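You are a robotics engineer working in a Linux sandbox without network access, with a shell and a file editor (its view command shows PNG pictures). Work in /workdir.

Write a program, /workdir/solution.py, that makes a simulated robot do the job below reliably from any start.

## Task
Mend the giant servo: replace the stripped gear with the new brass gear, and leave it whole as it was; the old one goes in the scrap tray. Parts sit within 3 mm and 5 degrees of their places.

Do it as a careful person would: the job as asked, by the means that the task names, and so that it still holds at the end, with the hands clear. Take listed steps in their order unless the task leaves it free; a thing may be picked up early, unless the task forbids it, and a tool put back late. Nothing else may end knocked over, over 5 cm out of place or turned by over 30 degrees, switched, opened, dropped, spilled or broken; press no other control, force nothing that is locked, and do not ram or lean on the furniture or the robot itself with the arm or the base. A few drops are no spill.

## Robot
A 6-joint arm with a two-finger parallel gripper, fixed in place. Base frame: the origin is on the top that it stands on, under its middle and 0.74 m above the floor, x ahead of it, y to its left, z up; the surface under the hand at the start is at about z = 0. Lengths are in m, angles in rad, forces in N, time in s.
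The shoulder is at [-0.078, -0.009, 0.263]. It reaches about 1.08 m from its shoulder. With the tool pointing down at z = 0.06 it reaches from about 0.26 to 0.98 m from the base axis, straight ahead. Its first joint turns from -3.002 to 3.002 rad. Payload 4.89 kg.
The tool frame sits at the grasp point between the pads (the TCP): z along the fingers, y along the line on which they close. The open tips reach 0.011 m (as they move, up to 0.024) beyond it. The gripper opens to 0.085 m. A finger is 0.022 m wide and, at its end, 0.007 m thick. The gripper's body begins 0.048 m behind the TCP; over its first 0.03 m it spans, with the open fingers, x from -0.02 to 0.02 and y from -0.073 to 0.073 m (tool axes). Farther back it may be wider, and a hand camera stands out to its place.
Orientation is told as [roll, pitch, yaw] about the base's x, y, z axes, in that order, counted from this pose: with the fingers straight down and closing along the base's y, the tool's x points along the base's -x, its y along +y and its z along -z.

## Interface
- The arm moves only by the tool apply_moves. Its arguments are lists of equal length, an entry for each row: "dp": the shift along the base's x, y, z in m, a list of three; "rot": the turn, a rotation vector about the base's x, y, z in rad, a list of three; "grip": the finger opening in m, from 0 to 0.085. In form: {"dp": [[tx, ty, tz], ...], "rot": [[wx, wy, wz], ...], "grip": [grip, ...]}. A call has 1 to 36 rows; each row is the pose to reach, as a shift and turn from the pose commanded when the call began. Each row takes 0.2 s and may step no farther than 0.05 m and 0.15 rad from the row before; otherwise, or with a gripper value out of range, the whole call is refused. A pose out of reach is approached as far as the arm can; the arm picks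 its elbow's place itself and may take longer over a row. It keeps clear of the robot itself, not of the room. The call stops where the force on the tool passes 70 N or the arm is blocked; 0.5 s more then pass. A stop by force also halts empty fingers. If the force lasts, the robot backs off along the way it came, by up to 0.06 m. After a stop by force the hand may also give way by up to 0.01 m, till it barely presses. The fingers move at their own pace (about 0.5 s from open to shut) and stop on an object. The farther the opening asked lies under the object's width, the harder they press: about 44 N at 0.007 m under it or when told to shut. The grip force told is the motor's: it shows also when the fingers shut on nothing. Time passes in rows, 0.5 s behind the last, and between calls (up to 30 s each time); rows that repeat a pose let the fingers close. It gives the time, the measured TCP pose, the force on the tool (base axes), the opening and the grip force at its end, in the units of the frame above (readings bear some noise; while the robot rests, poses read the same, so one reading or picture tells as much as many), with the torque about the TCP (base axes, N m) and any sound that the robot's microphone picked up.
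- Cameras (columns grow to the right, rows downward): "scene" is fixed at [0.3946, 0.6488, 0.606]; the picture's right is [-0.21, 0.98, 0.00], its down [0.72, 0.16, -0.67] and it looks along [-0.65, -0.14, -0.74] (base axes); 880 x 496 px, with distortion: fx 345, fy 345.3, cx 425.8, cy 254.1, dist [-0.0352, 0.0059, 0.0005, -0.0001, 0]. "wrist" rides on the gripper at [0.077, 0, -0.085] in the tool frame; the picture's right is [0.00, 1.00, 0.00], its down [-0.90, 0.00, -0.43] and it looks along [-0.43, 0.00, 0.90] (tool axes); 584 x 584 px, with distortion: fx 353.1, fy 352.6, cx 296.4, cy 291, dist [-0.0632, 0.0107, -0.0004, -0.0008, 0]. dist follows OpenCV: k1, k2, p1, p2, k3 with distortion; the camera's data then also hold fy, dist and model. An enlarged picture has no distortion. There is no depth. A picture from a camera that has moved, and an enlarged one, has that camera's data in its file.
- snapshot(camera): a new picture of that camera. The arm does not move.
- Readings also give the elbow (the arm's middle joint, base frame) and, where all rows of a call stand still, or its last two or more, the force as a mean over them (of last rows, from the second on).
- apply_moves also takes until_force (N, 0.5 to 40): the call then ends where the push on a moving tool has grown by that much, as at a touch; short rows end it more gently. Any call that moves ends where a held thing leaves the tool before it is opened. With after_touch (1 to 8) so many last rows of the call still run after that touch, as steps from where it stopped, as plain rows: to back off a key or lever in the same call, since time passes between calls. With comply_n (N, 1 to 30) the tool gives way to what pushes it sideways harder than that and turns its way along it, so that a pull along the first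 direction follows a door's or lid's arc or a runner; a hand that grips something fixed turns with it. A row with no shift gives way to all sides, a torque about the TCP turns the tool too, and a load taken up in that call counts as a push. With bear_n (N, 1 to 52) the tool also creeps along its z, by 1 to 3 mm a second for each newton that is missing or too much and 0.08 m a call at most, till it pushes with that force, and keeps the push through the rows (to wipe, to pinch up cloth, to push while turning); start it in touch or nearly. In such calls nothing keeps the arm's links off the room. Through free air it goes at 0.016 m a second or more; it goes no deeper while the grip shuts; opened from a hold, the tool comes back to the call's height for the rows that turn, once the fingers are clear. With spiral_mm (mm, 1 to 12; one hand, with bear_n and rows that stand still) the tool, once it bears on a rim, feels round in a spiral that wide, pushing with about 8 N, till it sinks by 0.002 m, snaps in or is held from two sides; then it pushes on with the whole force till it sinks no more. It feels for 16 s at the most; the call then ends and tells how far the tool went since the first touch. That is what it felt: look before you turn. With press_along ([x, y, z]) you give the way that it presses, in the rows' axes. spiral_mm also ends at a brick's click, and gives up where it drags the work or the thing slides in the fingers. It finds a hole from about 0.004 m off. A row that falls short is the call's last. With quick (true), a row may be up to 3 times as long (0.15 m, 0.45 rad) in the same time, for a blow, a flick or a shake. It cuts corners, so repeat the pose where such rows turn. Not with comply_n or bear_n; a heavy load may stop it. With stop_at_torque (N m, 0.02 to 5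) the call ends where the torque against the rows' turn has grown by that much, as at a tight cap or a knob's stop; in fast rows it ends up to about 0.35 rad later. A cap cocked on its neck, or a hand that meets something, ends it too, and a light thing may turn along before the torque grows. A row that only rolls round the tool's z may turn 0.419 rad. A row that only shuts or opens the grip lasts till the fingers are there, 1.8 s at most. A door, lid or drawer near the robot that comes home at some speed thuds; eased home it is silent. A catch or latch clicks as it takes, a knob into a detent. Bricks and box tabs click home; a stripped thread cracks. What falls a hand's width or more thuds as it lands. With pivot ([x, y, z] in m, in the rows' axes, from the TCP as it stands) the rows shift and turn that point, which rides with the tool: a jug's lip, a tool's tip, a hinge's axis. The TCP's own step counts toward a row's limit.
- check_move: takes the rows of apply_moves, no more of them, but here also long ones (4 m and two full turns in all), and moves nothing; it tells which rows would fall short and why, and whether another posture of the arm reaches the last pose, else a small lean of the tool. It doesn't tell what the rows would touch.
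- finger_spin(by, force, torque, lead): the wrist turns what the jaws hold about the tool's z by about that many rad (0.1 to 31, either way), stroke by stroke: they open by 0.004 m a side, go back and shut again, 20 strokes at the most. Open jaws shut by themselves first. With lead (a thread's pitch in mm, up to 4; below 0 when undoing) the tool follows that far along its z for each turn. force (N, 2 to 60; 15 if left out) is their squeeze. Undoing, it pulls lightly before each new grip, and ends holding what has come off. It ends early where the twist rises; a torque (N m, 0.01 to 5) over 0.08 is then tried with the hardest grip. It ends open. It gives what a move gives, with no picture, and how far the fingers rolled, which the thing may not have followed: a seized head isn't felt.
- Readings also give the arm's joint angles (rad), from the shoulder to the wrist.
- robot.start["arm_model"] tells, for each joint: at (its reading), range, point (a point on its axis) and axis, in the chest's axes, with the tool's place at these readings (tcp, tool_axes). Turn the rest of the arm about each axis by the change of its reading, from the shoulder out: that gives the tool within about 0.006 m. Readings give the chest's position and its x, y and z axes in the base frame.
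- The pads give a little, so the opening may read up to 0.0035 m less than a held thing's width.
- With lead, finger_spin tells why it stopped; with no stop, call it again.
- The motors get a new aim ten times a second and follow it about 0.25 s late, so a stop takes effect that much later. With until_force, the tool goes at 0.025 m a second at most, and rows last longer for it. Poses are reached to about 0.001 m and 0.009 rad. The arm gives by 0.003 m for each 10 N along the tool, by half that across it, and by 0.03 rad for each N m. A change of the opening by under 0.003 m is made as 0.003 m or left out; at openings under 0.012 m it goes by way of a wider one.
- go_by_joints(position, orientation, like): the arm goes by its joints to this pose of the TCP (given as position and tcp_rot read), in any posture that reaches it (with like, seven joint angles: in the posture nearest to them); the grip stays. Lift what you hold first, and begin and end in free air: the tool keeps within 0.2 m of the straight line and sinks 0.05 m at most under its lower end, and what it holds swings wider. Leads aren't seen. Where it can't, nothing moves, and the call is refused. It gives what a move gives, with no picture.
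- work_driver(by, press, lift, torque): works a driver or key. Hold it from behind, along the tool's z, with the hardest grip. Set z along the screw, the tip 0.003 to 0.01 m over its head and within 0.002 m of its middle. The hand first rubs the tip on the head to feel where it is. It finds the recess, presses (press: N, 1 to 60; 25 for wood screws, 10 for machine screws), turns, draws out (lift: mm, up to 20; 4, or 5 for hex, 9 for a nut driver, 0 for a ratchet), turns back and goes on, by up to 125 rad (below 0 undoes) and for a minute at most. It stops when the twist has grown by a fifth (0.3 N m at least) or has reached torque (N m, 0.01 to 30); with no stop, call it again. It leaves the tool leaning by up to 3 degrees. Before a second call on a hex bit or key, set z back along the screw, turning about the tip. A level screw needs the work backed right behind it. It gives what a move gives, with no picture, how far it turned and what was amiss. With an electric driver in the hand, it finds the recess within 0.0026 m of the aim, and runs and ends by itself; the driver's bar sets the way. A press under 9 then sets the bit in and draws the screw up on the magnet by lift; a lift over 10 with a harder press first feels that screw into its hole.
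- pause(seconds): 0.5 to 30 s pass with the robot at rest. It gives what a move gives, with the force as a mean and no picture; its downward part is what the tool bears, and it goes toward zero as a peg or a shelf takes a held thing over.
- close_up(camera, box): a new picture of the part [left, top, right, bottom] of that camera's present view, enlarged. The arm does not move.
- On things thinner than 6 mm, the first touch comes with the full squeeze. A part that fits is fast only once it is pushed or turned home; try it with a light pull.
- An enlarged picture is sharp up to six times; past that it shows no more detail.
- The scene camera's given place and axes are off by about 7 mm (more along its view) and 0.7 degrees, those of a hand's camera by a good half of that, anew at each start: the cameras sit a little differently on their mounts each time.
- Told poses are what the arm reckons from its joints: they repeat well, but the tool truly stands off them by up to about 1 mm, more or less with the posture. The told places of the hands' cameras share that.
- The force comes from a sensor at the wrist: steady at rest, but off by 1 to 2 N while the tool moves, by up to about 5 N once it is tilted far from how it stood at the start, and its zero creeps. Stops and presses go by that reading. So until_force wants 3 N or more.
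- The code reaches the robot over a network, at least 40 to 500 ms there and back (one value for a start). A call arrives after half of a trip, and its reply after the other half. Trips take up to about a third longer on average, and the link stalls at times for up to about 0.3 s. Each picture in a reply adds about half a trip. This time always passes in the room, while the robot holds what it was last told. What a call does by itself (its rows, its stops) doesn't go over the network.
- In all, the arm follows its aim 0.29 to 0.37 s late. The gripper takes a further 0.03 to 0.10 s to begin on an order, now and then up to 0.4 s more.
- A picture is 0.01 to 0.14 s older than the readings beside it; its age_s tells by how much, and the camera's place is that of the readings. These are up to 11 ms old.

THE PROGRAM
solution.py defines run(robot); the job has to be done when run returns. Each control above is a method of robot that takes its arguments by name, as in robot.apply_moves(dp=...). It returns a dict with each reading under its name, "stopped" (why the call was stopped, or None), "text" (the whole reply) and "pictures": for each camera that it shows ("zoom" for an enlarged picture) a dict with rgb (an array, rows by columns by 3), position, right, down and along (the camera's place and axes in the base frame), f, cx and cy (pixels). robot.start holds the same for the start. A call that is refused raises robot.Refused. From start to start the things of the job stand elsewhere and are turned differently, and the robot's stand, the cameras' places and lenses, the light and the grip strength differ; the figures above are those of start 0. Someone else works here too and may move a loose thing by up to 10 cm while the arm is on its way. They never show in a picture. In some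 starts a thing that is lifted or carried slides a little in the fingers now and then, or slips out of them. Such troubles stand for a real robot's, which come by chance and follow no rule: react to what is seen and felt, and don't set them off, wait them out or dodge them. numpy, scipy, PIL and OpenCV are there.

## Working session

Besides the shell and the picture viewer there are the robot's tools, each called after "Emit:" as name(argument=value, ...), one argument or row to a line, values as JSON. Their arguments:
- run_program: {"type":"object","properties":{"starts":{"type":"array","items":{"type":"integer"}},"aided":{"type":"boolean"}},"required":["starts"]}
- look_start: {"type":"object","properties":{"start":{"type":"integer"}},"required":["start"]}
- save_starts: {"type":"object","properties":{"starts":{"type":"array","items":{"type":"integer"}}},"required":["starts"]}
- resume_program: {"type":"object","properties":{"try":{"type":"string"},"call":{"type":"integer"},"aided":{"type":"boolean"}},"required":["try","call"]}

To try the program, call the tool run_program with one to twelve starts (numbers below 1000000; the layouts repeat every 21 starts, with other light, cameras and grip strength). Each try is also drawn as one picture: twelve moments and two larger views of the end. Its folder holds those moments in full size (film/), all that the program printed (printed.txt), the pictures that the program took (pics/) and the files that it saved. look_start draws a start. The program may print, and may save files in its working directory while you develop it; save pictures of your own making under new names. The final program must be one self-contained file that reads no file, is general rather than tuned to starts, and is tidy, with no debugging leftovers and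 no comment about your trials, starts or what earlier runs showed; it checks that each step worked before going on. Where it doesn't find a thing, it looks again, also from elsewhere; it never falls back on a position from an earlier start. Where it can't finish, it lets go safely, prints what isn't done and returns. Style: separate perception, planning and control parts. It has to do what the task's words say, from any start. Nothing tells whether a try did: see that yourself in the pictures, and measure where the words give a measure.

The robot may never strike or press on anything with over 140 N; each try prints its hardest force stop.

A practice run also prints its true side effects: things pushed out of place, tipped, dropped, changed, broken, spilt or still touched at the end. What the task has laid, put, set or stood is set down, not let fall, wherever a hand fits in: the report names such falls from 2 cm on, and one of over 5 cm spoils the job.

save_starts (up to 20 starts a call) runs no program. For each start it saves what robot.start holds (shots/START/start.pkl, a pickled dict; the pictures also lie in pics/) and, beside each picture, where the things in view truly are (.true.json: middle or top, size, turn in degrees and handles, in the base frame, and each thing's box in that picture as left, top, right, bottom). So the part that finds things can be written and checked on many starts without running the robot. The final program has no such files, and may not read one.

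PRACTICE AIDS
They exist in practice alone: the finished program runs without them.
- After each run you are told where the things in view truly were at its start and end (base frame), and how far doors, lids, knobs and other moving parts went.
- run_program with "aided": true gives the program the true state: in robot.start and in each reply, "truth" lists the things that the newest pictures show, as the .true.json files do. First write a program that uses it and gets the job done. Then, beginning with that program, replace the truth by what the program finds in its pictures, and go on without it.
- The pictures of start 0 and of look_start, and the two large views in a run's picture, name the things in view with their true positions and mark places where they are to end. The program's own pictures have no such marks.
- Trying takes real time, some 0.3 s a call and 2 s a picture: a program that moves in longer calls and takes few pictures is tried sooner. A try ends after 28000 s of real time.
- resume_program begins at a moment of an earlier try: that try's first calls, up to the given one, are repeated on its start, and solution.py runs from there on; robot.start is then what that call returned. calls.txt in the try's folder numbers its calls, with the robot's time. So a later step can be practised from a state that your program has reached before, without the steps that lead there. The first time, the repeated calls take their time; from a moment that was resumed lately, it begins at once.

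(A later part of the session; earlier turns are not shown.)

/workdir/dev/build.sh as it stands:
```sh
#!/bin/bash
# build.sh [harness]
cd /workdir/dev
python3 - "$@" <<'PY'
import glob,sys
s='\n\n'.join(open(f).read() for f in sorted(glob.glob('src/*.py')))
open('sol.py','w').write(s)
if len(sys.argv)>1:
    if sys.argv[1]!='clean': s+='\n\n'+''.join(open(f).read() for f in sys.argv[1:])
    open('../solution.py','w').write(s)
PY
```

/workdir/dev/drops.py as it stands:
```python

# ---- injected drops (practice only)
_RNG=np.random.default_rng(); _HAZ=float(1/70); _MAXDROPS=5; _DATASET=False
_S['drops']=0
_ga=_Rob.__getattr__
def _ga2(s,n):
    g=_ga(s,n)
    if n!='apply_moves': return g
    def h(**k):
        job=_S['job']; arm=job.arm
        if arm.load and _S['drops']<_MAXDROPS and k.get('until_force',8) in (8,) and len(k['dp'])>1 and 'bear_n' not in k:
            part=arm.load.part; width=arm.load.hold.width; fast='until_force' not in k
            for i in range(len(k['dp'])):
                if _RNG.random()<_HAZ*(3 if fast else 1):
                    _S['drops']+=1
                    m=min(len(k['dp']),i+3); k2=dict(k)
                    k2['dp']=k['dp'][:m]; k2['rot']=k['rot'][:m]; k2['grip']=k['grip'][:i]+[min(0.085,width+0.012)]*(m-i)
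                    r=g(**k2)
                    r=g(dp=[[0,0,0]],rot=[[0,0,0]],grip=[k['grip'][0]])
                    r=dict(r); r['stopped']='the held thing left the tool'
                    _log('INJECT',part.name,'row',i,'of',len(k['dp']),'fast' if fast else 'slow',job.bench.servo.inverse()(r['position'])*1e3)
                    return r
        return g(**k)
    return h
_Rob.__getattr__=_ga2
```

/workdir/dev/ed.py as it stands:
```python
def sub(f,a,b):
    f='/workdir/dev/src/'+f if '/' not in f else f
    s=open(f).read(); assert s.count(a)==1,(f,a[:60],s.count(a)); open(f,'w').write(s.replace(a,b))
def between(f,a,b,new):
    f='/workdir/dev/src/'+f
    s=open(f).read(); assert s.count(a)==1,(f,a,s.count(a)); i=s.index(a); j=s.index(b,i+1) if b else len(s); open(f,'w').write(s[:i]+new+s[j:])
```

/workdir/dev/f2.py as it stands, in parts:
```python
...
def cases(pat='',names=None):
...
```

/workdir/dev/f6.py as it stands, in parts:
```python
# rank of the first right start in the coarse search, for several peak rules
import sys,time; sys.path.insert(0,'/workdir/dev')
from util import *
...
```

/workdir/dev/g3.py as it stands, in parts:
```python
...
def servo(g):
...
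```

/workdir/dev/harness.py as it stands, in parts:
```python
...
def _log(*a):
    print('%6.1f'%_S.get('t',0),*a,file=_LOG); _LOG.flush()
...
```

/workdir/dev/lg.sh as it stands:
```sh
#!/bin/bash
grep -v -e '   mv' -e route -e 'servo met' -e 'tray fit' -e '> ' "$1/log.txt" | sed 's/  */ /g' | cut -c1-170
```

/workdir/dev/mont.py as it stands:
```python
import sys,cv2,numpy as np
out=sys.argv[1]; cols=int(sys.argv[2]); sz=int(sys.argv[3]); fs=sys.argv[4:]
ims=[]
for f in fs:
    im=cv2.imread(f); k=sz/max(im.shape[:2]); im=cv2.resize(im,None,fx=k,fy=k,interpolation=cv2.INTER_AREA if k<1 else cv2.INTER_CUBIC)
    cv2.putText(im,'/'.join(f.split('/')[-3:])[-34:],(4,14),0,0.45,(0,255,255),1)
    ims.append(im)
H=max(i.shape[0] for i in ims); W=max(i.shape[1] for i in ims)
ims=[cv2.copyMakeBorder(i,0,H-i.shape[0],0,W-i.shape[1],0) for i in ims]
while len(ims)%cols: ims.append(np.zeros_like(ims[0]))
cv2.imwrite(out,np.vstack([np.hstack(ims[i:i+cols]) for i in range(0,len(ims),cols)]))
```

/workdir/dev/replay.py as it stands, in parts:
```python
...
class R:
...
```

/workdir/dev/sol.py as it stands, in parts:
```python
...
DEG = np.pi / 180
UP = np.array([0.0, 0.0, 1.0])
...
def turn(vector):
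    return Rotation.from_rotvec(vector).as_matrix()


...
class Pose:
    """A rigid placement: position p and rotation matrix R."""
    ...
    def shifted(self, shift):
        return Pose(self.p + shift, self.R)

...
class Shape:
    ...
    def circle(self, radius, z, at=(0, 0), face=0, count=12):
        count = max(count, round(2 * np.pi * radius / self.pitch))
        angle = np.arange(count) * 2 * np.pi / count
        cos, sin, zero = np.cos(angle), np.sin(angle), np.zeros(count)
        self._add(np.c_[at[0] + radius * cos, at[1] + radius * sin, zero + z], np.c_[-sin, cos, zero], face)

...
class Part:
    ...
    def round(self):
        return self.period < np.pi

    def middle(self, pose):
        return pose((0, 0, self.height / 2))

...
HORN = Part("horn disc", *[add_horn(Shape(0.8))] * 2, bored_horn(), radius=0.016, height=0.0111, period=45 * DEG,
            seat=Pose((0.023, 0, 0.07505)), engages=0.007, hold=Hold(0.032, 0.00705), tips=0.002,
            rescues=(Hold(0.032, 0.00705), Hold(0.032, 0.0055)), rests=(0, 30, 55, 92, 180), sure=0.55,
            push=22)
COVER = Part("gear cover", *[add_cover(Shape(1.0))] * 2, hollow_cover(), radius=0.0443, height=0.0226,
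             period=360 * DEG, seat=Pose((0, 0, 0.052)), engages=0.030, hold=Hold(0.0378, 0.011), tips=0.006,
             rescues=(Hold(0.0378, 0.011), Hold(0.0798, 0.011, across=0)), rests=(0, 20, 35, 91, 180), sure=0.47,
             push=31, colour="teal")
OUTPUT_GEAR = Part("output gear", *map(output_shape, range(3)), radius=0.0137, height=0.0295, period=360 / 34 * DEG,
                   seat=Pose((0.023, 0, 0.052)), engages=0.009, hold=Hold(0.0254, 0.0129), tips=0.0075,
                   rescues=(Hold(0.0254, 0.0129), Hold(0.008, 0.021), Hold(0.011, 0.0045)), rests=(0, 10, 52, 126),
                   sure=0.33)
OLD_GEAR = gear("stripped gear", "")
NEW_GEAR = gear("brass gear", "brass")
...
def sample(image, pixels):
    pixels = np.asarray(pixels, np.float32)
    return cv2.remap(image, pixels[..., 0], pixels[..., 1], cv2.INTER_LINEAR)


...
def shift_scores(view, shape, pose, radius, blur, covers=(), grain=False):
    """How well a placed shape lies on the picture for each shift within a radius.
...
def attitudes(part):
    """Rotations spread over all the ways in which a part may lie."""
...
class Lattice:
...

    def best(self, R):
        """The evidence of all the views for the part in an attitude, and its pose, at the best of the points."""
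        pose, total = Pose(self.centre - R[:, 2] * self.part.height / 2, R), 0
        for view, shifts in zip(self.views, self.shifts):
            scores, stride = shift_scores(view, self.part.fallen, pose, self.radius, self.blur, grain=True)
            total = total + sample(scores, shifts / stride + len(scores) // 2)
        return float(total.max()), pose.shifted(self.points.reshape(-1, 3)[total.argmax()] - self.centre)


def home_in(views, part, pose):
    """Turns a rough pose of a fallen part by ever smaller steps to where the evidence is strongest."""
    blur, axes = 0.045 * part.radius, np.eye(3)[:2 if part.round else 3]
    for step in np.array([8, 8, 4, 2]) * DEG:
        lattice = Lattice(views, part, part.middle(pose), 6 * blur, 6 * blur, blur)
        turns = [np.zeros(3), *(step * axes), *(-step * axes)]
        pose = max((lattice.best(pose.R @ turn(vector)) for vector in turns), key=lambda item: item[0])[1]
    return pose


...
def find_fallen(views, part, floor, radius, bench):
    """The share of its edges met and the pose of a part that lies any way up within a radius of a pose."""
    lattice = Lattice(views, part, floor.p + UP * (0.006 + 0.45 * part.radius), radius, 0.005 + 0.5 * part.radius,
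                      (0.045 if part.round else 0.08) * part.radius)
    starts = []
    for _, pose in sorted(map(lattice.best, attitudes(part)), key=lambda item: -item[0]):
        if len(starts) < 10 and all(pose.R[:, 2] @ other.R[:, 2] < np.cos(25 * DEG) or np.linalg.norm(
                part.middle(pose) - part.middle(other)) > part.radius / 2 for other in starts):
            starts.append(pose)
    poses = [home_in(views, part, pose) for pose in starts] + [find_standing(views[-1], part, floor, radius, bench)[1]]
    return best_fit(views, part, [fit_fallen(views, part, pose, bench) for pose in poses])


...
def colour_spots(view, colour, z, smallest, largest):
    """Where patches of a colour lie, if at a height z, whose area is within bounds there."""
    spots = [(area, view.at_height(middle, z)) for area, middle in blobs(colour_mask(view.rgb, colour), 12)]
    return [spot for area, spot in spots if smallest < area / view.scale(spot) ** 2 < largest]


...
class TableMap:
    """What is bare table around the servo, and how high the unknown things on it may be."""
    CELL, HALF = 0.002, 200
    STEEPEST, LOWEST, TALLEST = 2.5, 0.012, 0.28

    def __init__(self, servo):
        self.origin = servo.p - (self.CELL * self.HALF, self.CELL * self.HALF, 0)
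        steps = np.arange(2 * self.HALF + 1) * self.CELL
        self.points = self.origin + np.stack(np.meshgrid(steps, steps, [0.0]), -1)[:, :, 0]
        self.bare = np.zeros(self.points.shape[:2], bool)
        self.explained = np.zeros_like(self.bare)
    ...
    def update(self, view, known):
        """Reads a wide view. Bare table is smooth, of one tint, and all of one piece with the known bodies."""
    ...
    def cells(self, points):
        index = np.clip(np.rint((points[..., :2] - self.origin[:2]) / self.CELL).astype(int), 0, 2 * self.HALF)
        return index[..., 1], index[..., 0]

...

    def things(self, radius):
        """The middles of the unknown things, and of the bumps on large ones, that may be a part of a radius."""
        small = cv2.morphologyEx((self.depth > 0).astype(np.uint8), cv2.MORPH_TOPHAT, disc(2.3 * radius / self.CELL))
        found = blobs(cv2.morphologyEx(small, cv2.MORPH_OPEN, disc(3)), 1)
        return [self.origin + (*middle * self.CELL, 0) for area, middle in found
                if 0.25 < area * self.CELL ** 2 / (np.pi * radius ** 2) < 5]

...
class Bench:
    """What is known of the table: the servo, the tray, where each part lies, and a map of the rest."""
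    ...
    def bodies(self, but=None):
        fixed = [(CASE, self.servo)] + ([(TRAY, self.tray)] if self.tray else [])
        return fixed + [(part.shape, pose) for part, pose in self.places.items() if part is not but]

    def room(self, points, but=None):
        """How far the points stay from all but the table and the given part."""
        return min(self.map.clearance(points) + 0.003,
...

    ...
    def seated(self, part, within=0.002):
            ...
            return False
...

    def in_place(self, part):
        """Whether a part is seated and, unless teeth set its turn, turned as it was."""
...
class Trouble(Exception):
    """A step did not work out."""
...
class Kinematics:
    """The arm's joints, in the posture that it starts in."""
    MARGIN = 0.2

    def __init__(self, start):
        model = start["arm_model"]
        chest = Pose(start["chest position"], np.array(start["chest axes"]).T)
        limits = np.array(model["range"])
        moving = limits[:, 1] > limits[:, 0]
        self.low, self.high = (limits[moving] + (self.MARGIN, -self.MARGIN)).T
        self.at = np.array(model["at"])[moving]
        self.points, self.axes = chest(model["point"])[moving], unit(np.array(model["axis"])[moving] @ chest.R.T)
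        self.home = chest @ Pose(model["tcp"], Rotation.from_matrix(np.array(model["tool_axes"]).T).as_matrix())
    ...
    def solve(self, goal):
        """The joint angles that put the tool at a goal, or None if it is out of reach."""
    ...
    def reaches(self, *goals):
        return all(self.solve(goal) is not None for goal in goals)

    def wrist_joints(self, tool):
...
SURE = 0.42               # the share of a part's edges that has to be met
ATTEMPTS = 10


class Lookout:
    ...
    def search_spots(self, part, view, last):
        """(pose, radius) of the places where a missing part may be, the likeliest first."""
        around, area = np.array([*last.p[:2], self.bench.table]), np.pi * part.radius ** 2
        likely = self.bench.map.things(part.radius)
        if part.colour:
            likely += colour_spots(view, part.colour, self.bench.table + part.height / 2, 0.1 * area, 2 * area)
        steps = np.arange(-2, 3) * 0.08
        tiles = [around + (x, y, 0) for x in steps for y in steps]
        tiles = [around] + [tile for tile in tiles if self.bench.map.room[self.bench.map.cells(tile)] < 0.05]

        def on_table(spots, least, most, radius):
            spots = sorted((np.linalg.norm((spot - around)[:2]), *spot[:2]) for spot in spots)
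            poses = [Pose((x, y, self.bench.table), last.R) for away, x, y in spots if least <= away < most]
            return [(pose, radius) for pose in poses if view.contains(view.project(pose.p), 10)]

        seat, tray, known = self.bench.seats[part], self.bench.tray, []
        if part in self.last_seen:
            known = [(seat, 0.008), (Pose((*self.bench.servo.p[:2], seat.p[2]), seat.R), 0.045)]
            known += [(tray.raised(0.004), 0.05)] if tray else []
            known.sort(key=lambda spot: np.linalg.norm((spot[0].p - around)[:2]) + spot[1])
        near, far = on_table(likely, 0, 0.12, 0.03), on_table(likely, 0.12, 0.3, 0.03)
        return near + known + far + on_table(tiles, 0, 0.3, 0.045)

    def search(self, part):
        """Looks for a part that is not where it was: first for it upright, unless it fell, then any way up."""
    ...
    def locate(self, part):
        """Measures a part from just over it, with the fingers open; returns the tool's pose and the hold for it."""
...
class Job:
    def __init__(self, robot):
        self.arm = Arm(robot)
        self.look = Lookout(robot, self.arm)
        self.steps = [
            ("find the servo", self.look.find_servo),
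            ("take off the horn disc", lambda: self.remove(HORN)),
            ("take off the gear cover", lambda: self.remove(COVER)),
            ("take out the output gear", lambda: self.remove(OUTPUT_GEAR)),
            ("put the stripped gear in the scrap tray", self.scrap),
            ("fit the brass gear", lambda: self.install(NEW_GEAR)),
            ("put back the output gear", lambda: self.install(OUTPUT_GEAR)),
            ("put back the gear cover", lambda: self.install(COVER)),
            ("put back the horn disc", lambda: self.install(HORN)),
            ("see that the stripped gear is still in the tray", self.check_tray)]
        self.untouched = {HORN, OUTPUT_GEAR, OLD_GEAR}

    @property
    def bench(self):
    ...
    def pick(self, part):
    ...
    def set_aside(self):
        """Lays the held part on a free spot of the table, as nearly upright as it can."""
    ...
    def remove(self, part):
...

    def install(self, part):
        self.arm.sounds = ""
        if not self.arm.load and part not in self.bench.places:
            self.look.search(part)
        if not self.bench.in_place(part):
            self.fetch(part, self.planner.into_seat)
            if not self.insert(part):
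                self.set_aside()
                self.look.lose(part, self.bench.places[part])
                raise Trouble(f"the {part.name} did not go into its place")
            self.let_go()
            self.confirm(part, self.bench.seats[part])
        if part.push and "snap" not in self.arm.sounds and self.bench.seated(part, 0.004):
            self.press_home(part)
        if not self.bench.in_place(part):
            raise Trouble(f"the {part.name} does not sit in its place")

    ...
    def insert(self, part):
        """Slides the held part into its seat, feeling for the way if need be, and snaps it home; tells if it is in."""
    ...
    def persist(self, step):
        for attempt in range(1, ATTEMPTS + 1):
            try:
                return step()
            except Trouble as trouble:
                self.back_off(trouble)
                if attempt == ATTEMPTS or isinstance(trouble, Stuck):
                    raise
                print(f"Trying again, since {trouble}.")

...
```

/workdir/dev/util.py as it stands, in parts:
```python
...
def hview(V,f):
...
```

View /workdir/runs/031_start16/film.png

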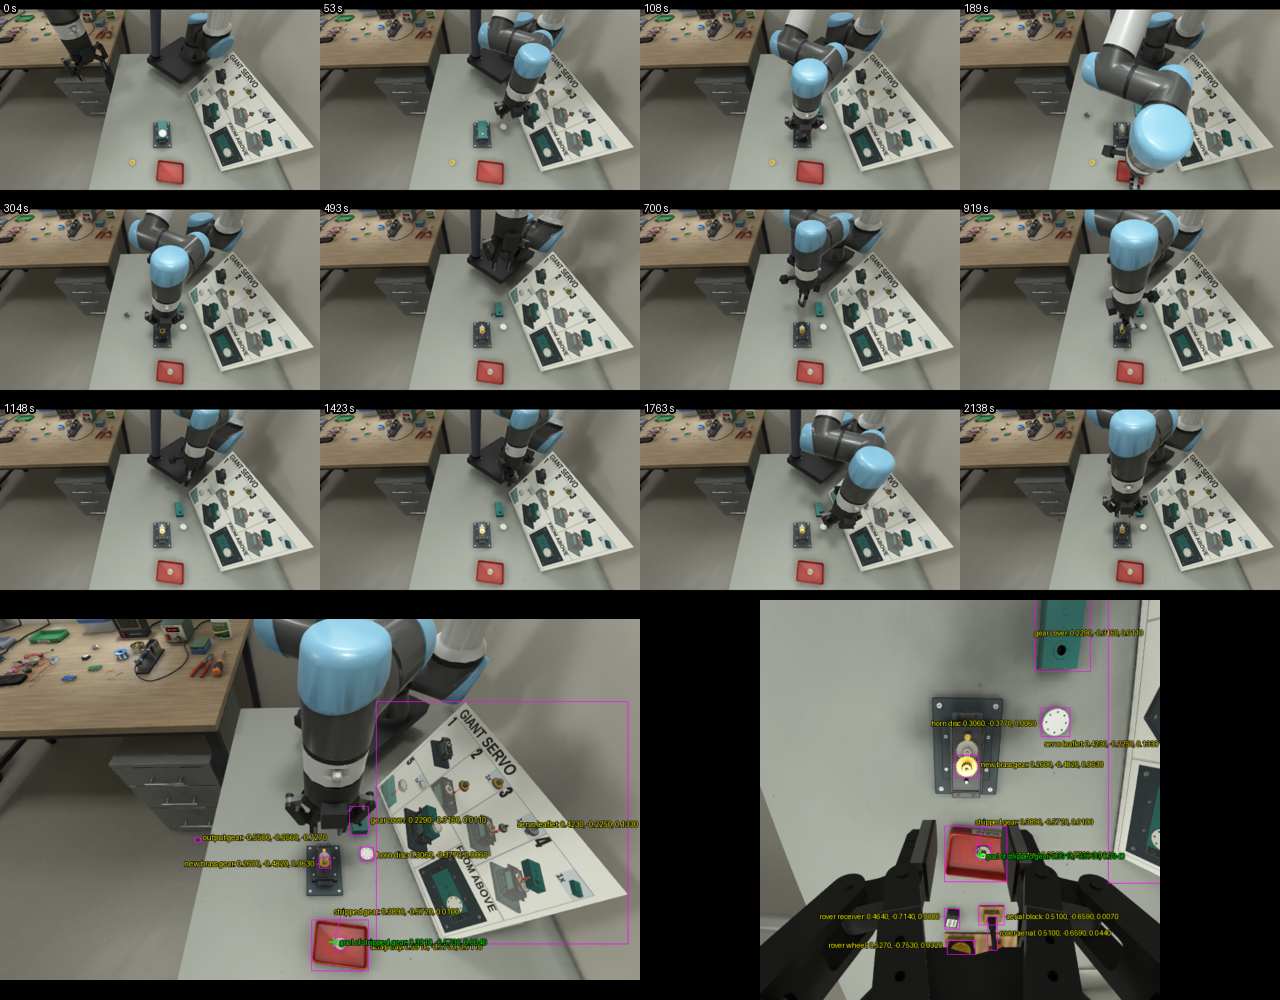

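```bash
cd /workdir/dev; python3 - <<'EOF'
from ed import *
sub('6_plan.py','''    MARGIN = 0.2
''','''    MARGIN = 0.2
    BACKWARD = 0.25      # the most that the upper arm may lean back, into room that no camera sees
''')
sub('6_plan.py','''        return all(self.solve(goal) is not None for goal in goals)
''','''        return all(angles is not None and angles[1] > -self.BACKWARD for angles in map(self.solve, goals))
''')
between('5_detect.py','    def best(self, R):','def home_in','''    def best(self, R, peaked=False):
        """The evidence of all the views for the part in an attitude, and its pose, at the best of the points.

        With peaked, evidence counts little if it is as good a bit to one side, as it is along a long edge.
        """
        pose, total = Pose(self.centre - R[:, 2] * self.part.height / 2, R), 0
        aside = int(0.35 * self.part.radius / self.blur)
        ring = cv2.circle(np.zeros((2 * aside + 1,) * 2, np.uint8), (aside, aside), aside, 1)
        for view, shifts in zip(self.views, self.shifts):
            scores, stride = shift_scores(view, self.part.fallen, pose, self.radius, self.blur, grain=True)
            if peaked and len(scores) > 1:
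                scores -= 0.8 * cv2.dilate(scores, ring)
            total = total + sample(scores, shifts / stride + len(scores) // 2)
        return float(total.max()), pose.shifted(self.points.reshape(-1, 3)[total.argmax()] - self.centre)


''')
sub('5_detect.py','''sorted(map(lattice.best, attitudes(part)), key''','''sorted((lattice.best(R, peaked=True) for R in attitudes(part)), key''')
sub('8_job.py','''        self.untouched = {HORN, OUTPUT_GEAR, OLD_GEAR}
''','''        self.untouched = {HORN, OUTPUT_GEAR, OLD_GEAR}
        self.retrying = False
''')
sub('8_job.py','''ATTEMPTS = 10
''','''ATTEMPTS = 10
BENEATH = {OUTPUT_GEAR: NEW_GEAR, COVER: OUTPUT_GEAR}
''')
sub('8_job.py','''    def install(self, part):
        self.arm.sounds = ""
        if not self.arm.load and part not in self.bench.places:
            self.look.search(part)
        if not self.bench.in_place(part):
''','''    def check_beneath(self, part):
        """Gets a part out of the way and refits the gear that goes under it, if a mishap has knocked that loose."""
        self.remove(part)
        if self.bench.seated(BENEATH[part]):
            self.look.locate(BENEATH[part])
        self.install(BENEATH[part])

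    def install(self, part):
        self.arm.sounds = ""
        if not self.arm.load and part not in self.bench.places:
            self.look.search(part)
        if not self.bench.in_place(part):
            if self.retrying and part in BENEATH:
                self.check_beneath(part)
''')
sub('8_job.py','''            try:
                return step()
''','''            self.retrying = attempt > 1
            try:
                return step()
''')
EOF
./build.sh; awk 'length>120{print FILENAME": "FNR": "length}' sol.py; python3 replay.py | grep '^\['; cat > f7.py <<'EOF'
# full find_fallen on all saved examinations that contain the part
import sys,time; sys.path.insert(0,'/workdir/dev')
from util import *
import sol as V
from sol import *
import f6,f2
cv2.setNumThreads(1)
P=f6.P
def jobs():
    for f,t in f6.jobs():
        views=[hview(V,f.replace('fal0','fal%d'%i)) for i in range(3)]; r=views[0].r
        yield f.split('/')[-2]+' '+f.split('/')[-1][:3],views,t,Pose(*r['guess']),r['radius']
    for name,part,vs,t,covers in f2.cases('',['cover']):
        c=np.array(t['centre']); table=vs[0].servo.p[2]
        yield name,vs[-3:],t,Pose((c[0]+0.008,c[1]-0.006,table+(0 if c[2]-table<0.04 else 0.054))),0.03
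for i,(name,views,t,floor,radius) in enumerate(jobs()):
    if i%2!=int(sys.argv[1]): continue
    part=views[0].part; b=Bench(views[0].servo); b.places={P[a]:Pose(p,R) for a,p,R in views[-1].r['bodies'] if a!=part.name}
    met,pose=find_fallen(views,part,floor,radius,b); e=np.linalg.norm(part.middle(pose)-t['centre'])*1e3
    print('ok' if met>0.85*part.sure and e<3.5 and abs(pose.tilt/DEG-t['tilt'])<8 else 'BAD',name,part.name,'met %.2f tilt %.0f/%s err %.1f'%(met,pose.tilt/DEG,t['tilt'],e),flush=True)
EOF
(python3 f7.py 0 > /tmp/f7a.txt 2>&1 &) ; python3 f7.py 1 > /tmp/f7b.txt 2>&1; sleep 30; cat /tmp/f7?.txt | wc -l; grep -hv '^ok' /tmp/f7?.txt
```

```text
['080', '084', '088'] 0.6682206357675001 179.6328078305175 [ 38.52 -61.32  10.48]
['420', '424', '427'] 0.6684118171106329 178.12603093838942 [ 38.45 -60.88  11.31]
Still running in the background as job /tmp/bash_jobs.1000/ed729ce7334b (pid 9856).
```

```bash
cat /tmp/bash_jobs.1000/ed729ce7334b/std*; cat /tmp/f7?.txt | grep -c '^ok'; grep -hv '^ok' /tmp/f7?.txt; pgrep -f f7.py
```

```text
['080', '084', '088'] 0.6682206357675001 179.6328078305175 [ 38.52 -61.32  10.48]
['420', '424', '427'] 0.6684118171106329 178.12603093838942 [ 38.45 -60.88  11.31]
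114
114
```

```bash
cd /workdir/dev; cp -r src src_v5; cat > knock.py <<'EOF'

# ---- forced loosening (practice only): a fitted gear is taken out behind the program's back
_inst=Job.install; _knocked=set()
def _inst2(self,part):
    if part in BENEATH and part not in _knocked and not self.arm.load:
        _knocked.add(part)
        if np.random.default_rng().random()<0.4:
            gear=BENEATH[part]; was=self.bench.places[gear]; n=_S['drops']; _S['drops']=99; _log('INJECT knock',gear.name)
            self.pick(gear); self.set_aside(); self.bench.places[gear]=was; self.look.last_seen.pop(gear,None); _S['drops']=n
            raise Trouble('forced')
    return _inst(self,part)
Job.install=_inst2
EOF
./build.sh harness.py drops.py knock.py
```

```text
(no output)
```

Emit:
run_program(
  starts=[0,4,5,8,16,17,18,20],
  aided=true,
)

```text
start 0: the program ran to its end; ended at 823 s after 507 calls; force stops 0; side effects: servo gear worn was dropped, not set down; picture: runs/032_start0/film.png
truly, at the start (base frame, m): new brass gear middle [0.311, 0.573, 0.006], turned -136.0 degrees; gear cover middle [0.257, 0.52, 0.063], turned 90.0 degrees; horn disc middle [0.257, 0.543, 0.081], turned 90.0 degrees; scrap tray top [0.269, 0.705, 0.004], turned 106.0 degrees; servo leaflet middle [-0.062, 0.534, 0.133], turned 102.0 degrees
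truly, at the end (base frame, m): gear cover middle [0.257, 0.52, 0.063], turned 90.0 degrees; horn disc middle [0.257, 0.543, 0.081], turned 90.0 degrees; stripped gear middle [0.269, 0.703, 0.01], turned 90.0 degrees; scrap tray top [0.269, 0.705, 0.004], turned 106.0 degrees; scrap tray middle [0.269, 0.705, 0.011], turned 106.0 degrees; servo leaflet middle [-0.062, 0.534, 0.133], turned 102.0 degrees; rover aerial middle [0.205, 0.827, 0.044], turned 90.0 degrees; aerial block middle [0.205, 0.827, 0.007], turned 90.0 degrees; rover receiver middle [0.277, 0.833, 0.008], turned 80.0 degrees; rover wheel middle [0.26, 0.905, 0.032], turned -67.0 degrees
Trying again, since the horn disc slipped out of the fingers.
Trying again, since the gear cover slipped out of the fingers.
Trying again, since the output gear slipped out of the fingers.
Trying again, since the stripped gear slipped out of the fingers.
Trying again, since the brass gear slipped out of the fingers.
Trying again, since forced.
The servo is mended and the stripped gear is in the scrap tray.
t 822.9 pics 117 cpu 125

start 4: the program ran to its end; ended at 1650 s after 780 calls; force stops 0; side effects: none; picture: runs/032_start4/film.png
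truly, at the start (base frame, m): new brass gear middle [0.593, -0.641, -0.054], turned -7.0 degrees; gear cover middle [0.693, -0.57, 0.003], turned -90.0 degrees; horn disc middle [0.693, -0.593, 0.021], turned -90.0 degrees; scrap tray top [0.704, -0.753, -0.056], turned -71.0 degrees
truly, at the end (base frame, m): new brass gear middle [0.693, -0.575, 0.003], turned -6.0 degrees; gear cover middle [0.583, -0.45, -0.049], turned -90.0 degrees; horn disc middle [0.584, -0.55, -0.054], turned -90.0 degrees; stripped gear middle [0.693, -0.721, -0.05], turned -89.0 degrees; scrap tray top [0.704, -0.753, -0.056], turned -71.0 degrees; scrap tray middle [0.704, -0.753, -0.049], turned -71.0 degrees; servo leaflet middle [0.998, -0.671, 0.073], turned -86.0 degrees; rover aerial middle [0.745, -0.877, -0.016], turned -90.0 degrees; aerial block middle [0.745, -0.877, -0.053], turned -90.0 degrees; rover receiver middle [0.673, -0.883, -0.052], turned -100.0 degrees; rover wheel middle [0.69, -0.955, -0.028], turned 113.0 degrees
Trying again, since forced.
Trying again, since the output gear slipped out of the fingers.
Stopped, since the output gear is not to be seen. Not done: put back the gear cover; put back the horn disc; see that the stripped gear is still in the tray.
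t 1650.4 pics 260 cpu 591

start 5: the program ran to its end; ended at 1539 s after 727 calls; force stops 0; side effects: servo output on the floor; picture: runs/032_start5/film.png
truly, at the start (base frame, m): new brass gear middle [0.593, -0.29, 0.006], turned -19.0 degrees; gear cover middle [0.52, -0.157, 0.063], turned 0.0 degrees; horn disc middle [0.543, -0.157, 0.081], turned 0.0 degrees; scrap tray top [0.634, -0.17, 0.004], turned -98.0 degrees; servo leaflet middle [0.587, 0.074, 0.133], turned 0.0 degrees; rover aerial middle [0.827, -0.105, 0.044], turned 0.0 degrees; scrap tray middle [0.634, -0.17, 0.011], turned -98.0 degrees; aerial block middle [0.827, -0.105, 0.007], turned 0.0 degrees
truly, at the end (base frame, m): new brass gear middle [0.525, -0.157, 0.063], turned -22.0 degrees; gear cover middle [0.497, -0.276, 0.015], turned 8.0 degrees; horn disc middle [0.521, -0.273, 0.007], turned 16.0 degrees; stripped gear middle [0.634, -0.17, 0.01], turned -27.0 degrees; scrap tray top [0.634, -0.17, 0.004], turned -98.0 degrees; scrap tray middle [0.634, -0.17, 0.011], turned -98.0 degrees; servo leaflet middle [0.587, 0.074, 0.133], turned 0.0 degrees; rover aerial middle [0.827, -0.105, 0.044], turned 0.0 degrees; aerial block middle [0.827, -0.105, 0.007], turned 0.0 degrees; rover receiver middle [0.833, -0.177, 0.008], turned -10.0 degrees; rover wheel middle [0.905, -0.16, 0.032], turned -157.0 degrees
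Trying again, since the horn disc slipped out of the fingers.
Trying again, since the gear cover slipped out of the fingers.
Trying again, since the output gear slipped out of the fingers.
Trying again, since forced.
Trying again, since the brass gear slipped out of the fingers.
Trying again, since the brass gear slipped out of the fingers.
Trying again, since the output gear slipped out of the fingers.
Trying again, since the output gear lies where the fingers cannot get at it.
Trying again, since the output gear lies where the fingers cannot get at it.
Trying again, since the output gear lies where the fingers cannot get at it.
Trying again, since the output gear lies where the fingers cannot get at it.
Trying again, since the output gear lies where the fingers cannot get at it.
Stopped, since the output gear lies where the fingers cannot get at it. Not done: put back the output gear; put back the gear cover; put back the horn disc; see that the stripped gear is still in the tray.
t 1538.5 pics 211 cpu 519

start 8: the program ran to its end; ended at 1060 s after 661 calls; force stops 0; side effects: none; picture: runs/032_start8/film.png
truly, at the start (base frame, m): new brass gear middle [0.479, -0.499, -0.054], turned 3.0 degrees; gear cover middle [0.593, -0.57, 0.003], turned -90.0 degrees; horn disc middle [0.593, -0.593, 0.021], turned -90.0 degrees; scrap tray top [0.676, -0.642, -0.056], turned 62.0 degrees
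truly, at the end (base frame, m): gear cover middle [0.593, -0.57, 0.003], turned -90.0 degrees; horn disc middle [0.593, -0.593, 0.021], turned -90.0 degrees; stripped gear middle [0.676, -0.641, -0.05], turned -90.0 degrees; scrap tray top [0.676, -0.642, -0.056], turned 61.0 degrees; scrap tray middle [0.676, -0.642, -0.049], turned 61.0 degrees; servo leaflet middle [0.91, -0.696, 0.073], turned -105.0 degrees; rover aerial middle [0.645, -0.877, -0.016], turned -90.0 degrees; aerial block middle [0.645, -0.877, -0.053], turned -90.0 degrees; rover receiver middle [0.573, -0.883, -0.052], turned -100.0 degrees; rover wheel middle [0.59, -0.955, -0.028], turned 113.0 degrees
Trying again, since the gear cover slipped out of the fingers.
Trying again, since forced.
Trying again, since forced.
Trying again, since the output gear slipped out of the fingers.
Trying again, since the output gear slipped out of the fingers.
Trying again, since the output gear slipped out of the fingers.
Trying again, since the output gear slipped out of the fingers.
The servo is mended and the stripped gear is in the scrap tray.
t 1060.2 pics 165 cpu 247

start 16: the program ran to its end; ended at 1069 s after 628 calls; force stops 0; side effects: none; picture: runs/032_start16/film.png
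truly, at the start (base frame, m): new brass gear middle [0.251, -0.659, 0.006], turned 88.0 degrees; gear cover middle [0.257, -0.479, 0.063], turned -45.0 degrees; horn disc middle [0.273, -0.495, 0.081], turned -45.0 degrees; scrap tray top [0.391, -0.573, 0.004], turned -142.0 degrees
truly, at the end (base frame, m): gear cover middle [0.257, -0.479, 0.063], turned -45.0 degrees; horn disc middle [0.273, -0.495, 0.081], turned -45.0 degrees; stripped gear middle [0.391, -0.573, 0.01], turned -63.0 degrees; scrap tray top [0.391, -0.573, 0.004], turned -142.0 degrees; scrap tray middle [0.391, -0.573, 0.011], turned -142.0 degrees; servo leaflet middle [0.423, -0.225, 0.133], turned -35.0 degrees; rover aerial middle [0.51, -0.659, 0.044], turned -45.0 degrees; aerial block middle [0.51, -0.659, 0.007], turned -45.0 degrees; rover receiver middle [0.464, -0.714, 0.008], turned -55.0 degrees; rover wheel middle [0.527, -0.753, 0.032], turned 158.0 degrees
Trying again, since the horn disc slipped out of the fingers.
Trying again, since the gear cover slipped out of the fingers.
Trying again, since the output gear slipped out of the fingers.
Trying again, since the stripped gear slipped out of the fingers.
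Trying again, since the brass gear slipped out of the fingers.
Trying again, since the brass gear slipped out of the fingers.
Trying again, since the output gear slipped out of the fingers.
The servo is mended and the stripped gear is in the scrap tray.
t 1068.7 pics 155 cpu 297

start 17: the program ran to its end; ended at 603 s after 340 calls; force stops 0; side effects: none; picture: runs/032_start17/film.png
truly, at the start (base frame, m): new brass gear middle [0.094, 0.634, -0.054], turned 162.0 degrees; gear cover middle [0.054, 0.752, 0.003], turned 45.0 degrees; horn disc middle [0.071, 0.768, 0.021], turned 45.0 degrees; scrap tray top [0.137, 0.916, -0.056], turned -10.0 degrees
truly, at the end (base frame, m): gear cover middle [0.054, 0.752, 0.003], turned 45.0 degrees; horn disc middle [0.071, 0.768, 0.021], turned 45.0 degrees; stripped gear middle [0.137, 0.915, -0.05], turned -24.0 degrees; scrap tray top [0.137, 0.916, -0.056], turned -10.0 degrees; scrap tray middle [0.137, 0.916, -0.049], turned -10.0 degrees; servo leaflet middle [-0.16, 0.911, 0.073], turned 47.0 degrees; rover aerial middle [0.235, 1.006, -0.016], turned 45.0 degrees; aerial block middle [0.235, 1.006, -0.053], turned 45.0 degrees; rover receiver middle [0.29, 0.959, -0.052], turned 35.0 degrees; rover wheel middle [0.329, 1.022, -0.028], turned -112.0 degrees
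Trying again, since the horn disc slipped out of the fingers.
Trying again, since the output gear slipped out of the fingers.
Trying again, since the stripped gear slipped out of the fingers.
Trying again, since the stripped gear slipped out of the fingers.
Trying again, since the brass gear slipped out of the fingers.
The servo is mended and the stripped gear is in the scrap tray.
t 603.0 pics 80 cpu 77

start 18: the program ran to its end; ended at 972 s after 581 calls; force stops 0; side effects: none; picture: runs/032_start18/film.png
truly, at the start (base frame, m): new brass gear middle [0.579, -0.358, 0.006], turned -127.0 degrees; gear cover middle [0.398, -0.337, 0.063], turned -45.0 degrees; horn disc middle [0.414, -0.354, 0.081], turned -45.0 degrees; scrap tray top [0.49, -0.465, 0.004], turned 36.0 degrees
truly, at the end (base frame, m): gear cover middle [0.398, -0.337, 0.063], turned -45.0 degrees; horn disc middle [0.414, -0.353, 0.081], turned -46.0 degrees; stripped gear middle [0.49, -0.464, 0.01], turned -45.0 degrees; scrap tray top [0.49, -0.465, 0.004], turned 36.0 degrees; scrap tray middle [0.49, -0.465, 0.011], turned 36.0 degrees; servo leaflet middle [0.674, -0.16, 0.133], turned -59.0 degrees; rover aerial middle [0.652, -0.518, 0.044], turned -45.0 degrees; aerial block middle [0.652, -0.518, 0.007], turned -45.0 degrees; rover receiver middle [0.605, -0.573, 0.008], turned -55.0 degrees; rover wheel middle [0.668, -0.612, 0.032], turned 158.0 degrees
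Trying again, since the horn disc slipped out of the fingers.
Trying again, since the gear cover slipped out of the fingers.
Trying again, since the output gear slipped out of the fingers.
Trying again, since the output gear slipped out of the fingers.
Trying again, since the output gear slipped out of the fingers.
The servo is mended and the stripped gear is in the scrap tray.
t 971.9 pics 136 cpu 226

start 20: the program ran to its end; ended at 588 s after 371 calls; force stops 0; side effects: none; picture: runs/032_start20/film.png
truly, at the start (base frame, m): new brass gear middle [0.593, -0.706, -0.054], turned -82.0 degrees; gear cover middle [0.693, -0.57, 0.003], turned -90.0 degrees; horn disc middle [0.693, -0.593, 0.021], turned -90.0 degrees; scrap tray top [0.756, -0.709, -0.056], turned -74.0 degrees
truly, at the end (base frame, m): gear cover middle [0.693, -0.57, 0.003], turned -90.0 degrees; horn disc middle [0.693, -0.593, 0.021], turned -91.0 degrees; stripped gear middle [0.728, -0.691, -0.05], turned -58.0 degrees; scrap tray top [0.751, -0.71, -0.056], turned -71.0 degrees; scrap tray middle [0.751, -0.71, -0.049], turned -71.0 degrees; servo leaflet middle [0.965, -0.553, 0.073], turned -92.0 degrees; rover aerial middle [0.745, -0.877, -0.016], turned -90.0 degrees; aerial block middle [0.745, -0.877, -0.053], turned -90.0 degrees; rover receiver middle [0.673, -0.883, -0.052], turned -100.0 degrees; rover wheel middle [0.69, -0.955, -0.028], turned 113.0 degrees
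Trying again, since the horn disc slipped out of the fingers.
Trying again, since the output gear slipped out of the fingers.
Trying again, since the brass gear slipped out of the fingers.
Trying again, since the brass gear slipped out of the fingers.
Trying again, since the brass gear slipped out of the fingers.
The servo is mended and the stripped gear is in the scrap tray.
t 588.2 pics 89 cpu 103
```

```bash
cd /workdir; for s in 4 5; do echo == $s; dev/lg.sh runs/032_start$s | grep -v CHECK | awk '/INJECT output gear/{n=NR} {a[NR]=$0} END{for(i=n;i<=NR;i++)print a[i]}' | grep -v 'met 0\.[012]' | cut -c1-170 | head -14; done; cd runs; a=$(dev=1; awk '/INJECT output gear/{t=1} t&&/fallen/{print $3; exit}' 032_start4/log.txt); b=$(awk '/fallen.*output gear met 0.[3-9]/{n=$3} END{print n}' 032_start5/log.txt); echo $a $b; python3 ../dev/mont.py /tmp/a.png 4 340 032_start4/$(printf %03d $((a-3)))_wide.jpg 032_start4/$(printf %03d $((a-3)))_map.jpg $(ls 032_start4/*_wide.jpg | tail -2) 032_start5/$(printf %03d $b)_fal?.jpg $(ls 032_start5/*_wide.jpg | tail -1)
```

```text
== 4
 424.0 INJECT output gear row 9 of 18 fast [-112.16 53.08 135.26]
 424.0 TROUBLE the output gear slipped out of the fingers [([0.891, -0.207, -0.049], 126)] [ 744.9 -458. 75. ]
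1632.1 TROUBLE the output gear is not to be seen [([0.891, -0.207, -0.049], 126)] [ 852.2 -590.6 99.6]
== 5
 492.4 INJECT output gear row 5 of 9 fast [ 22.94 0.23 134.98]
 492.4 TROUBLE the output gear slipped out of the fingers [([-0.76, -0.356, -0.729], 129)] [ 542.4 -156.7 135.3]
 964.6 = choose_grip (0, 0, 0.0097) 0.0s
 982.5 rest 131 brass gear met 0.89 r 0.008 shift [ 0.1 -0.36 -1.26] err [ 0.48 0.05 -0.91] yaw -0.1 tilt 0.1/0 0.4s
1331.5 fallen 179 output gear met 0.30 at [ 23.55 144.72 0. ] r 0.045 err [1364.74 223.5 743.77] yaw 5.1 tilt 78.4/90 12.1s
1347.8 TROUBLE the output gear lies where the fingers cannot get at it [([-0.804, -0.21, -0.727], 90)] [546.4 18.3 135.3]
1352.6 = choose_grip (0, 0, 0.0097) 0.0s
1357.4 rest 182 brass gear met 0.88 r 0.008 shift [ 0.24 -0.03 0.02] err [ 0.72 0.02 -0.89] yaw -0.1 tilt 0.1/0 0.5s
1463.2 fallen 197 output gear met 0.31 at [ 33.73 190.38 0. ] r 0.045 err [1363.34 213.77 744.24] yaw -4.3 tilt 93.1/90 11.5s
1478.7 TROUBLE the output gear lies where the fingers cannot get at it [([-0.804, -0.21, -0.727], 90)] [573.3 1.2 135.7]
1483.3 = choose_grip (0, 0, 0.0097) 0.0s
1487.9 rest 200 brass gear met 0.89 r 0.008 shift [-0.02 0.34 0.01] err [ 0.7 0.35 -0.87] yaw 0.0 tilt 0.1/0 0.5s
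1491.5 TROUBLE the output gear lies where the fingers cannot get at it [([-0.804, -0.21, -0.727], 90)] [578. -0.8 135.6]
1496.0 = choose_grip (0, 0, 0.0097) 0.0s
123 197
```

View /tmp/a.png

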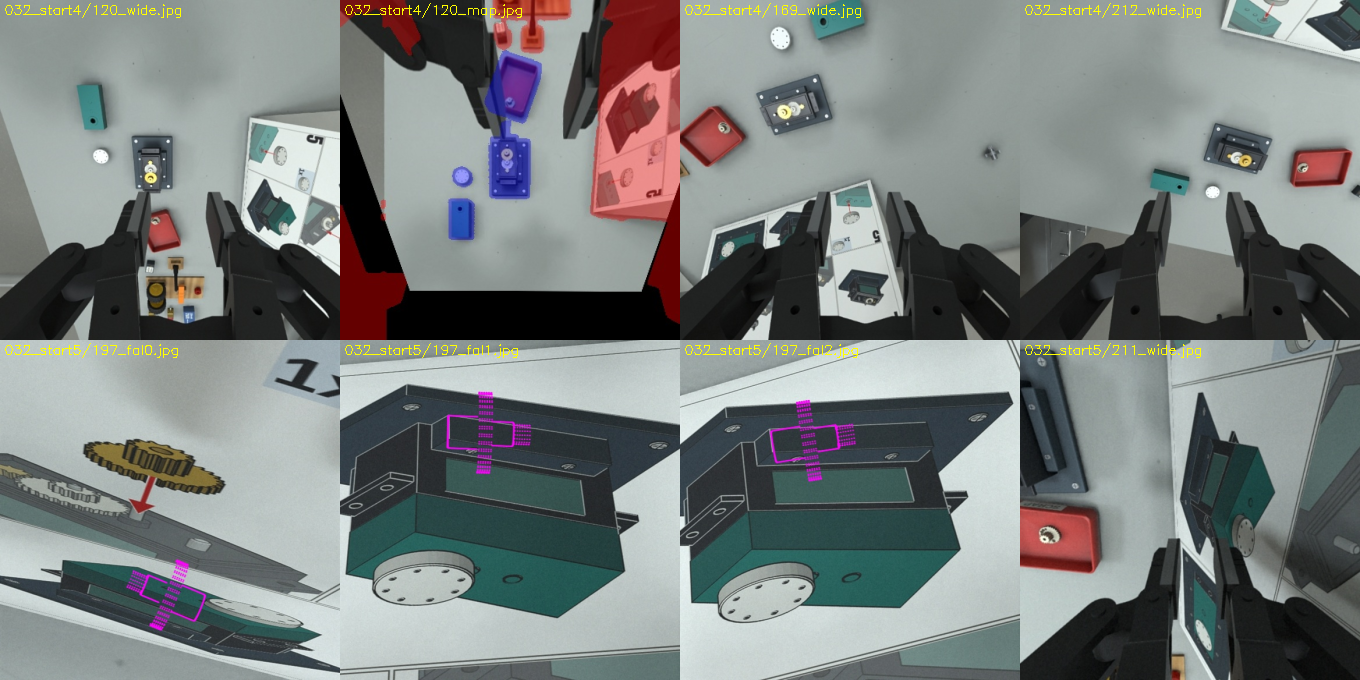

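```bash
cd /workdir; python3 - <<'EOF'
import re,glob,numpy as np,collections
T=collections.defaultdict(list);F=collections.defaultdict(list)
for f in glob.glob('runs/02[3-9]*/log.txt')+glob.glob('runs/03*/log.txt'):
    for l in open(f):
        m=re.search(r'fallen \d+ (.*) met ([\d.]+) .* err \[([^]]*)\] yaw \S+ tilt ([\d.]+)/(\d+)',l)
        if m:
            e=np.linalg.norm([float(x) for x in m[3].split()]); (T if e<4 and abs(float(m[4])-int(m[5]))<10 else F)[m[1]].append(float(m[2]))
for k in T: print(k,len(T[k]),'true',sorted(T[k])[:8],len(F[k]),'false',sorted(F[k])[-8:])
EOF
cat /tmp/f7?.txt | awk '{for(i=1;i<=NF;i++) if($i=="met") print $(i-2),$(i-1),$(i+1)}' | sort | awk '{k=$1" "$2; if(c[k]++<4) printf "%s; ",$0}'
```

```text
horn disc 79 true [0.58, 0.82, 0.82, 0.83, 0.83, 0.84, 0.84, 0.84] 1 false [0.12]
output gear 130 true [0.27, 0.32, 0.39, 0.4, 0.4, 0.41, 0.41, 0.42] 334 false [0.28, 0.28, 0.28, 0.28, 0.29, 0.29, 0.3, 0.31]
brass gear 36 true [0.31, 0.42, 0.43, 0.44, 0.45, 0.45, 0.46, 0.46] 76 false [0.0, 0.0, 0.0, 0.1, 0.1, 0.11, 0.21, 0.26]
gear cover 45 true [0.58, 0.59, 0.6, 0.61, 0.62, 0.63, 0.67, 0.8] 7 false [0.0, 0.0, 0.0, 0.0, 0.0, 0.31, 0.34]
stripped gear 26 true [0.35, 0.36, 0.37, 0.38, 0.39, 0.39, 0.39, 0.4] 91 false [0.24, 0.24, 0.25, 0.25, 0.25, 0.26, 0.26, 0.27]
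brass gear 0.52; brass gear 0.57; brass gear 0.60; brass gear 0.62; gear cover 0.58; gear cover 0.58; gear cover 0.58; gear cover 0.59; horn disc 0.58; horn disc 0.79; horn disc 0.82; horn disc 0.84; output gear 0.38; output gear 0.39; output gear 0.39; output gear 0.40; stripped gear 0.52; 
```

```bash
cd /workdir/dev; python3 - <<'EOF'
from ed import *
sub('5_detect.py','CELL, HALF = 0.002, 200','CELL, HALF = 0.002, 250')
sub('5_detect.py','''    def things(self, radius):''','''    def lies_open(self, point):
        """Whether there is bare table all round a point."""
        return self.bare[self.cells(point + 0.07 * turn(np.outer(np.arange(8) * np.pi / 4, UP))[:, 0])].all()

    def near_an_edge(self, point):
        """Whether a point is near something that may hide a part, but not deep within it."""
        return self.room[self.cells(point)] < 0.05 and self.depth[self.cells(point)] < 0.03

    def things(self, radius):''')
between('8_job.py','''        around, area = np.array([*last.p[:2]''','''        def on_table(spots''','''        table_map, around, area = self.bench.map, np.array([*last.p[:2], self.bench.table]), np.pi * part.radius ** 2
        likely = table_map.things(part.radius)
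        if part.colour:
            likely += colour_spots(view, part.colour, self.bench.table + part.height / 2, 0.1 * area, 2 * area)
        steps = np.arange(-2, 3) * 0.08
        tiles = [around, *filter(table_map.near_an_edge, (around + (x, y, 0) for x in steps for y in steps))]

''')
sub('8_job.py','''        return near + known + far + on_table(tiles, 0, 0.3, 0.045)
''','''        rolled_away = on_table(filter(table_map.lies_open, likely), 0.3, 0.5, 0.03)
        return near + known + far + rolled_away + on_table(tiles, 0, 0.3, 0.045)
''')
EOF
./build.sh; awk 'length>120{print FILENAME": "FNR": "length}' sol.py; cat > /tmp/m.py <<'EOF'
import sys,time; sys.path.insert(0,'/workdir/dev')
from util import *
import sol as V
from sol import *
fs=sorted(glob.glob('/workdir/runs/032_start4/*_wide.pkl'))
b=None
for f in fs[1:]:
    v=hview(V,f)
    if b is None: b=Bench(v.servo); b.places={}
    t=time.time(); b.map.update(v,b.bodies()); dt=time.time()-t
    if int(f.split('/')[-1][:3])>=120: print(f[-12:],'%.2fs'%dt,[(np.round(p[:2],3).tolist(),bool(b.map.lies_open(p))) for p in b.map.things(OUTPUT_GEAR.radius)])
EOF
python3 /tmp/m.py; grep -n 'def search_spots' -A32 src/8_job.py | tail -12
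```

```text
120_wide.pkl 0.05s [([0.452, -0.886], False), ([0.674, -0.886], False), ([0.584, -0.552], False), ([0.199, -0.735], False), ([0.484, -1.064], False), ([0.854, -1.064], False), ([0.799, -1.065], False), ([0.247, -0.862], False)]
169_wide.pkl 0.05s [([0.452, -0.886], False), ([0.674, -0.886], False), ([0.583, -0.551], False), ([0.895, -0.206], False), ([0.199, -0.735], False), ([0.484, -1.064], False), ([0.854, -1.064], False), ([0.799, -1.065], False), ([0.247, -0.862], False)]
212_wide.pkl 0.05s [([0.452, -0.886], False), ([0.675, -0.887], False), ([0.584, -0.552], False), ([0.895, -0.206], False), ([0.199, -0.735], False), ([0.484, -1.064], False), ([0.854, -1.064], False), ([0.799, -1.065], False), ([0.247, -0.862], False), ([0.435, -0.32], False)]
160-        return near + known + far + rolled_away + on_table(tiles, 0, 0.3, 0.045)
161-
162-    def search(self, part):
163-        """Looks for a part that is not where it was: first for it upright, unless it fell, then any way up."""
164-        if part in self.bench.places:
165-            self.last_seen[part] = self.bench.places.pop(part)
166-        last = self.last_seen.get(part, self.bench.servo)
167-        looks = (self.examine,) if part in self.fallen or not last.stands else (self.sight, self.examine)
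168-        for look, turned in product(looks, (0, 1.3, -1.3)):
169-            view, looked = self.survey(last.p, SURVEY_HEIGHT, turned)[0], []
170-            for guess, radius in self.search_spots(part, view, last.upright()):
171-                if all(np.linalg.norm(guess.p - spot) > 0.55 * span or span < radius for spot, span in looked):
```

```bash
cd /workdir/dev; python3 - <<'EOF'
from ed import *
between('5_detect.py','''        """Whether there is bare table all round a point."""''','''    def near_an_edge''','''        """Whether bare table shows on most sides of a point."""
        ring = point + 0.05 * turn(np.outer(np.arange(16) * np.pi / 8, UP))[:, 0]
        return self.bare[self.cells(ring)].mean() > 0.6

''')
EOF
./build.sh harness.py drops.py; python3 /tmp/m.py | cut -c1-260
```

```text
120_wide.pkl 0.06s [([0.452, -0.886], True), ([0.674, -0.886], False), ([0.584, -0.552], True), ([0.199, -0.735], False), ([0.484, -1.064], False), ([0.854, -1.064], False), ([0.799, -1.065], False), ([0.247, -0.862], True)]
169_wide.pkl 0.06s [([0.452, -0.886], True), ([0.674, -0.886], False), ([0.583, -0.551], True), ([0.895, -0.206], True), ([0.199, -0.735], False), ([0.484, -1.064], False), ([0.854, -1.064], False), ([0.799, -1.065], False), ([0.247, -0.862], True)]
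212_wide.pkl 0.06s [([0.452, -0.886], True), ([0.675, -0.887], False), ([0.584, -0.552], True), ([0.895, -0.206], True), ([0.199, -0.735], False), ([0.484, -1.064], False), ([0.854, -1.064], False), ([0.799, -1.065], False), ([0.247, -0.862], True), ([0.435, -
```

```bash
cd /workdir/runs; fs=""; for d in 032_start4 032_start8 032_start17 032_start20 031_start2 031_start6 031_start9 031_start10 029_start3 029_start7 029_start12 032_start0; do m=($(ls $d/*_map.jpg)); fs="$fs ${m[1]}"; done; python3 ../dev/mont.py /tmp/a.png 4 330 $fs
```

```text
(no output)
```

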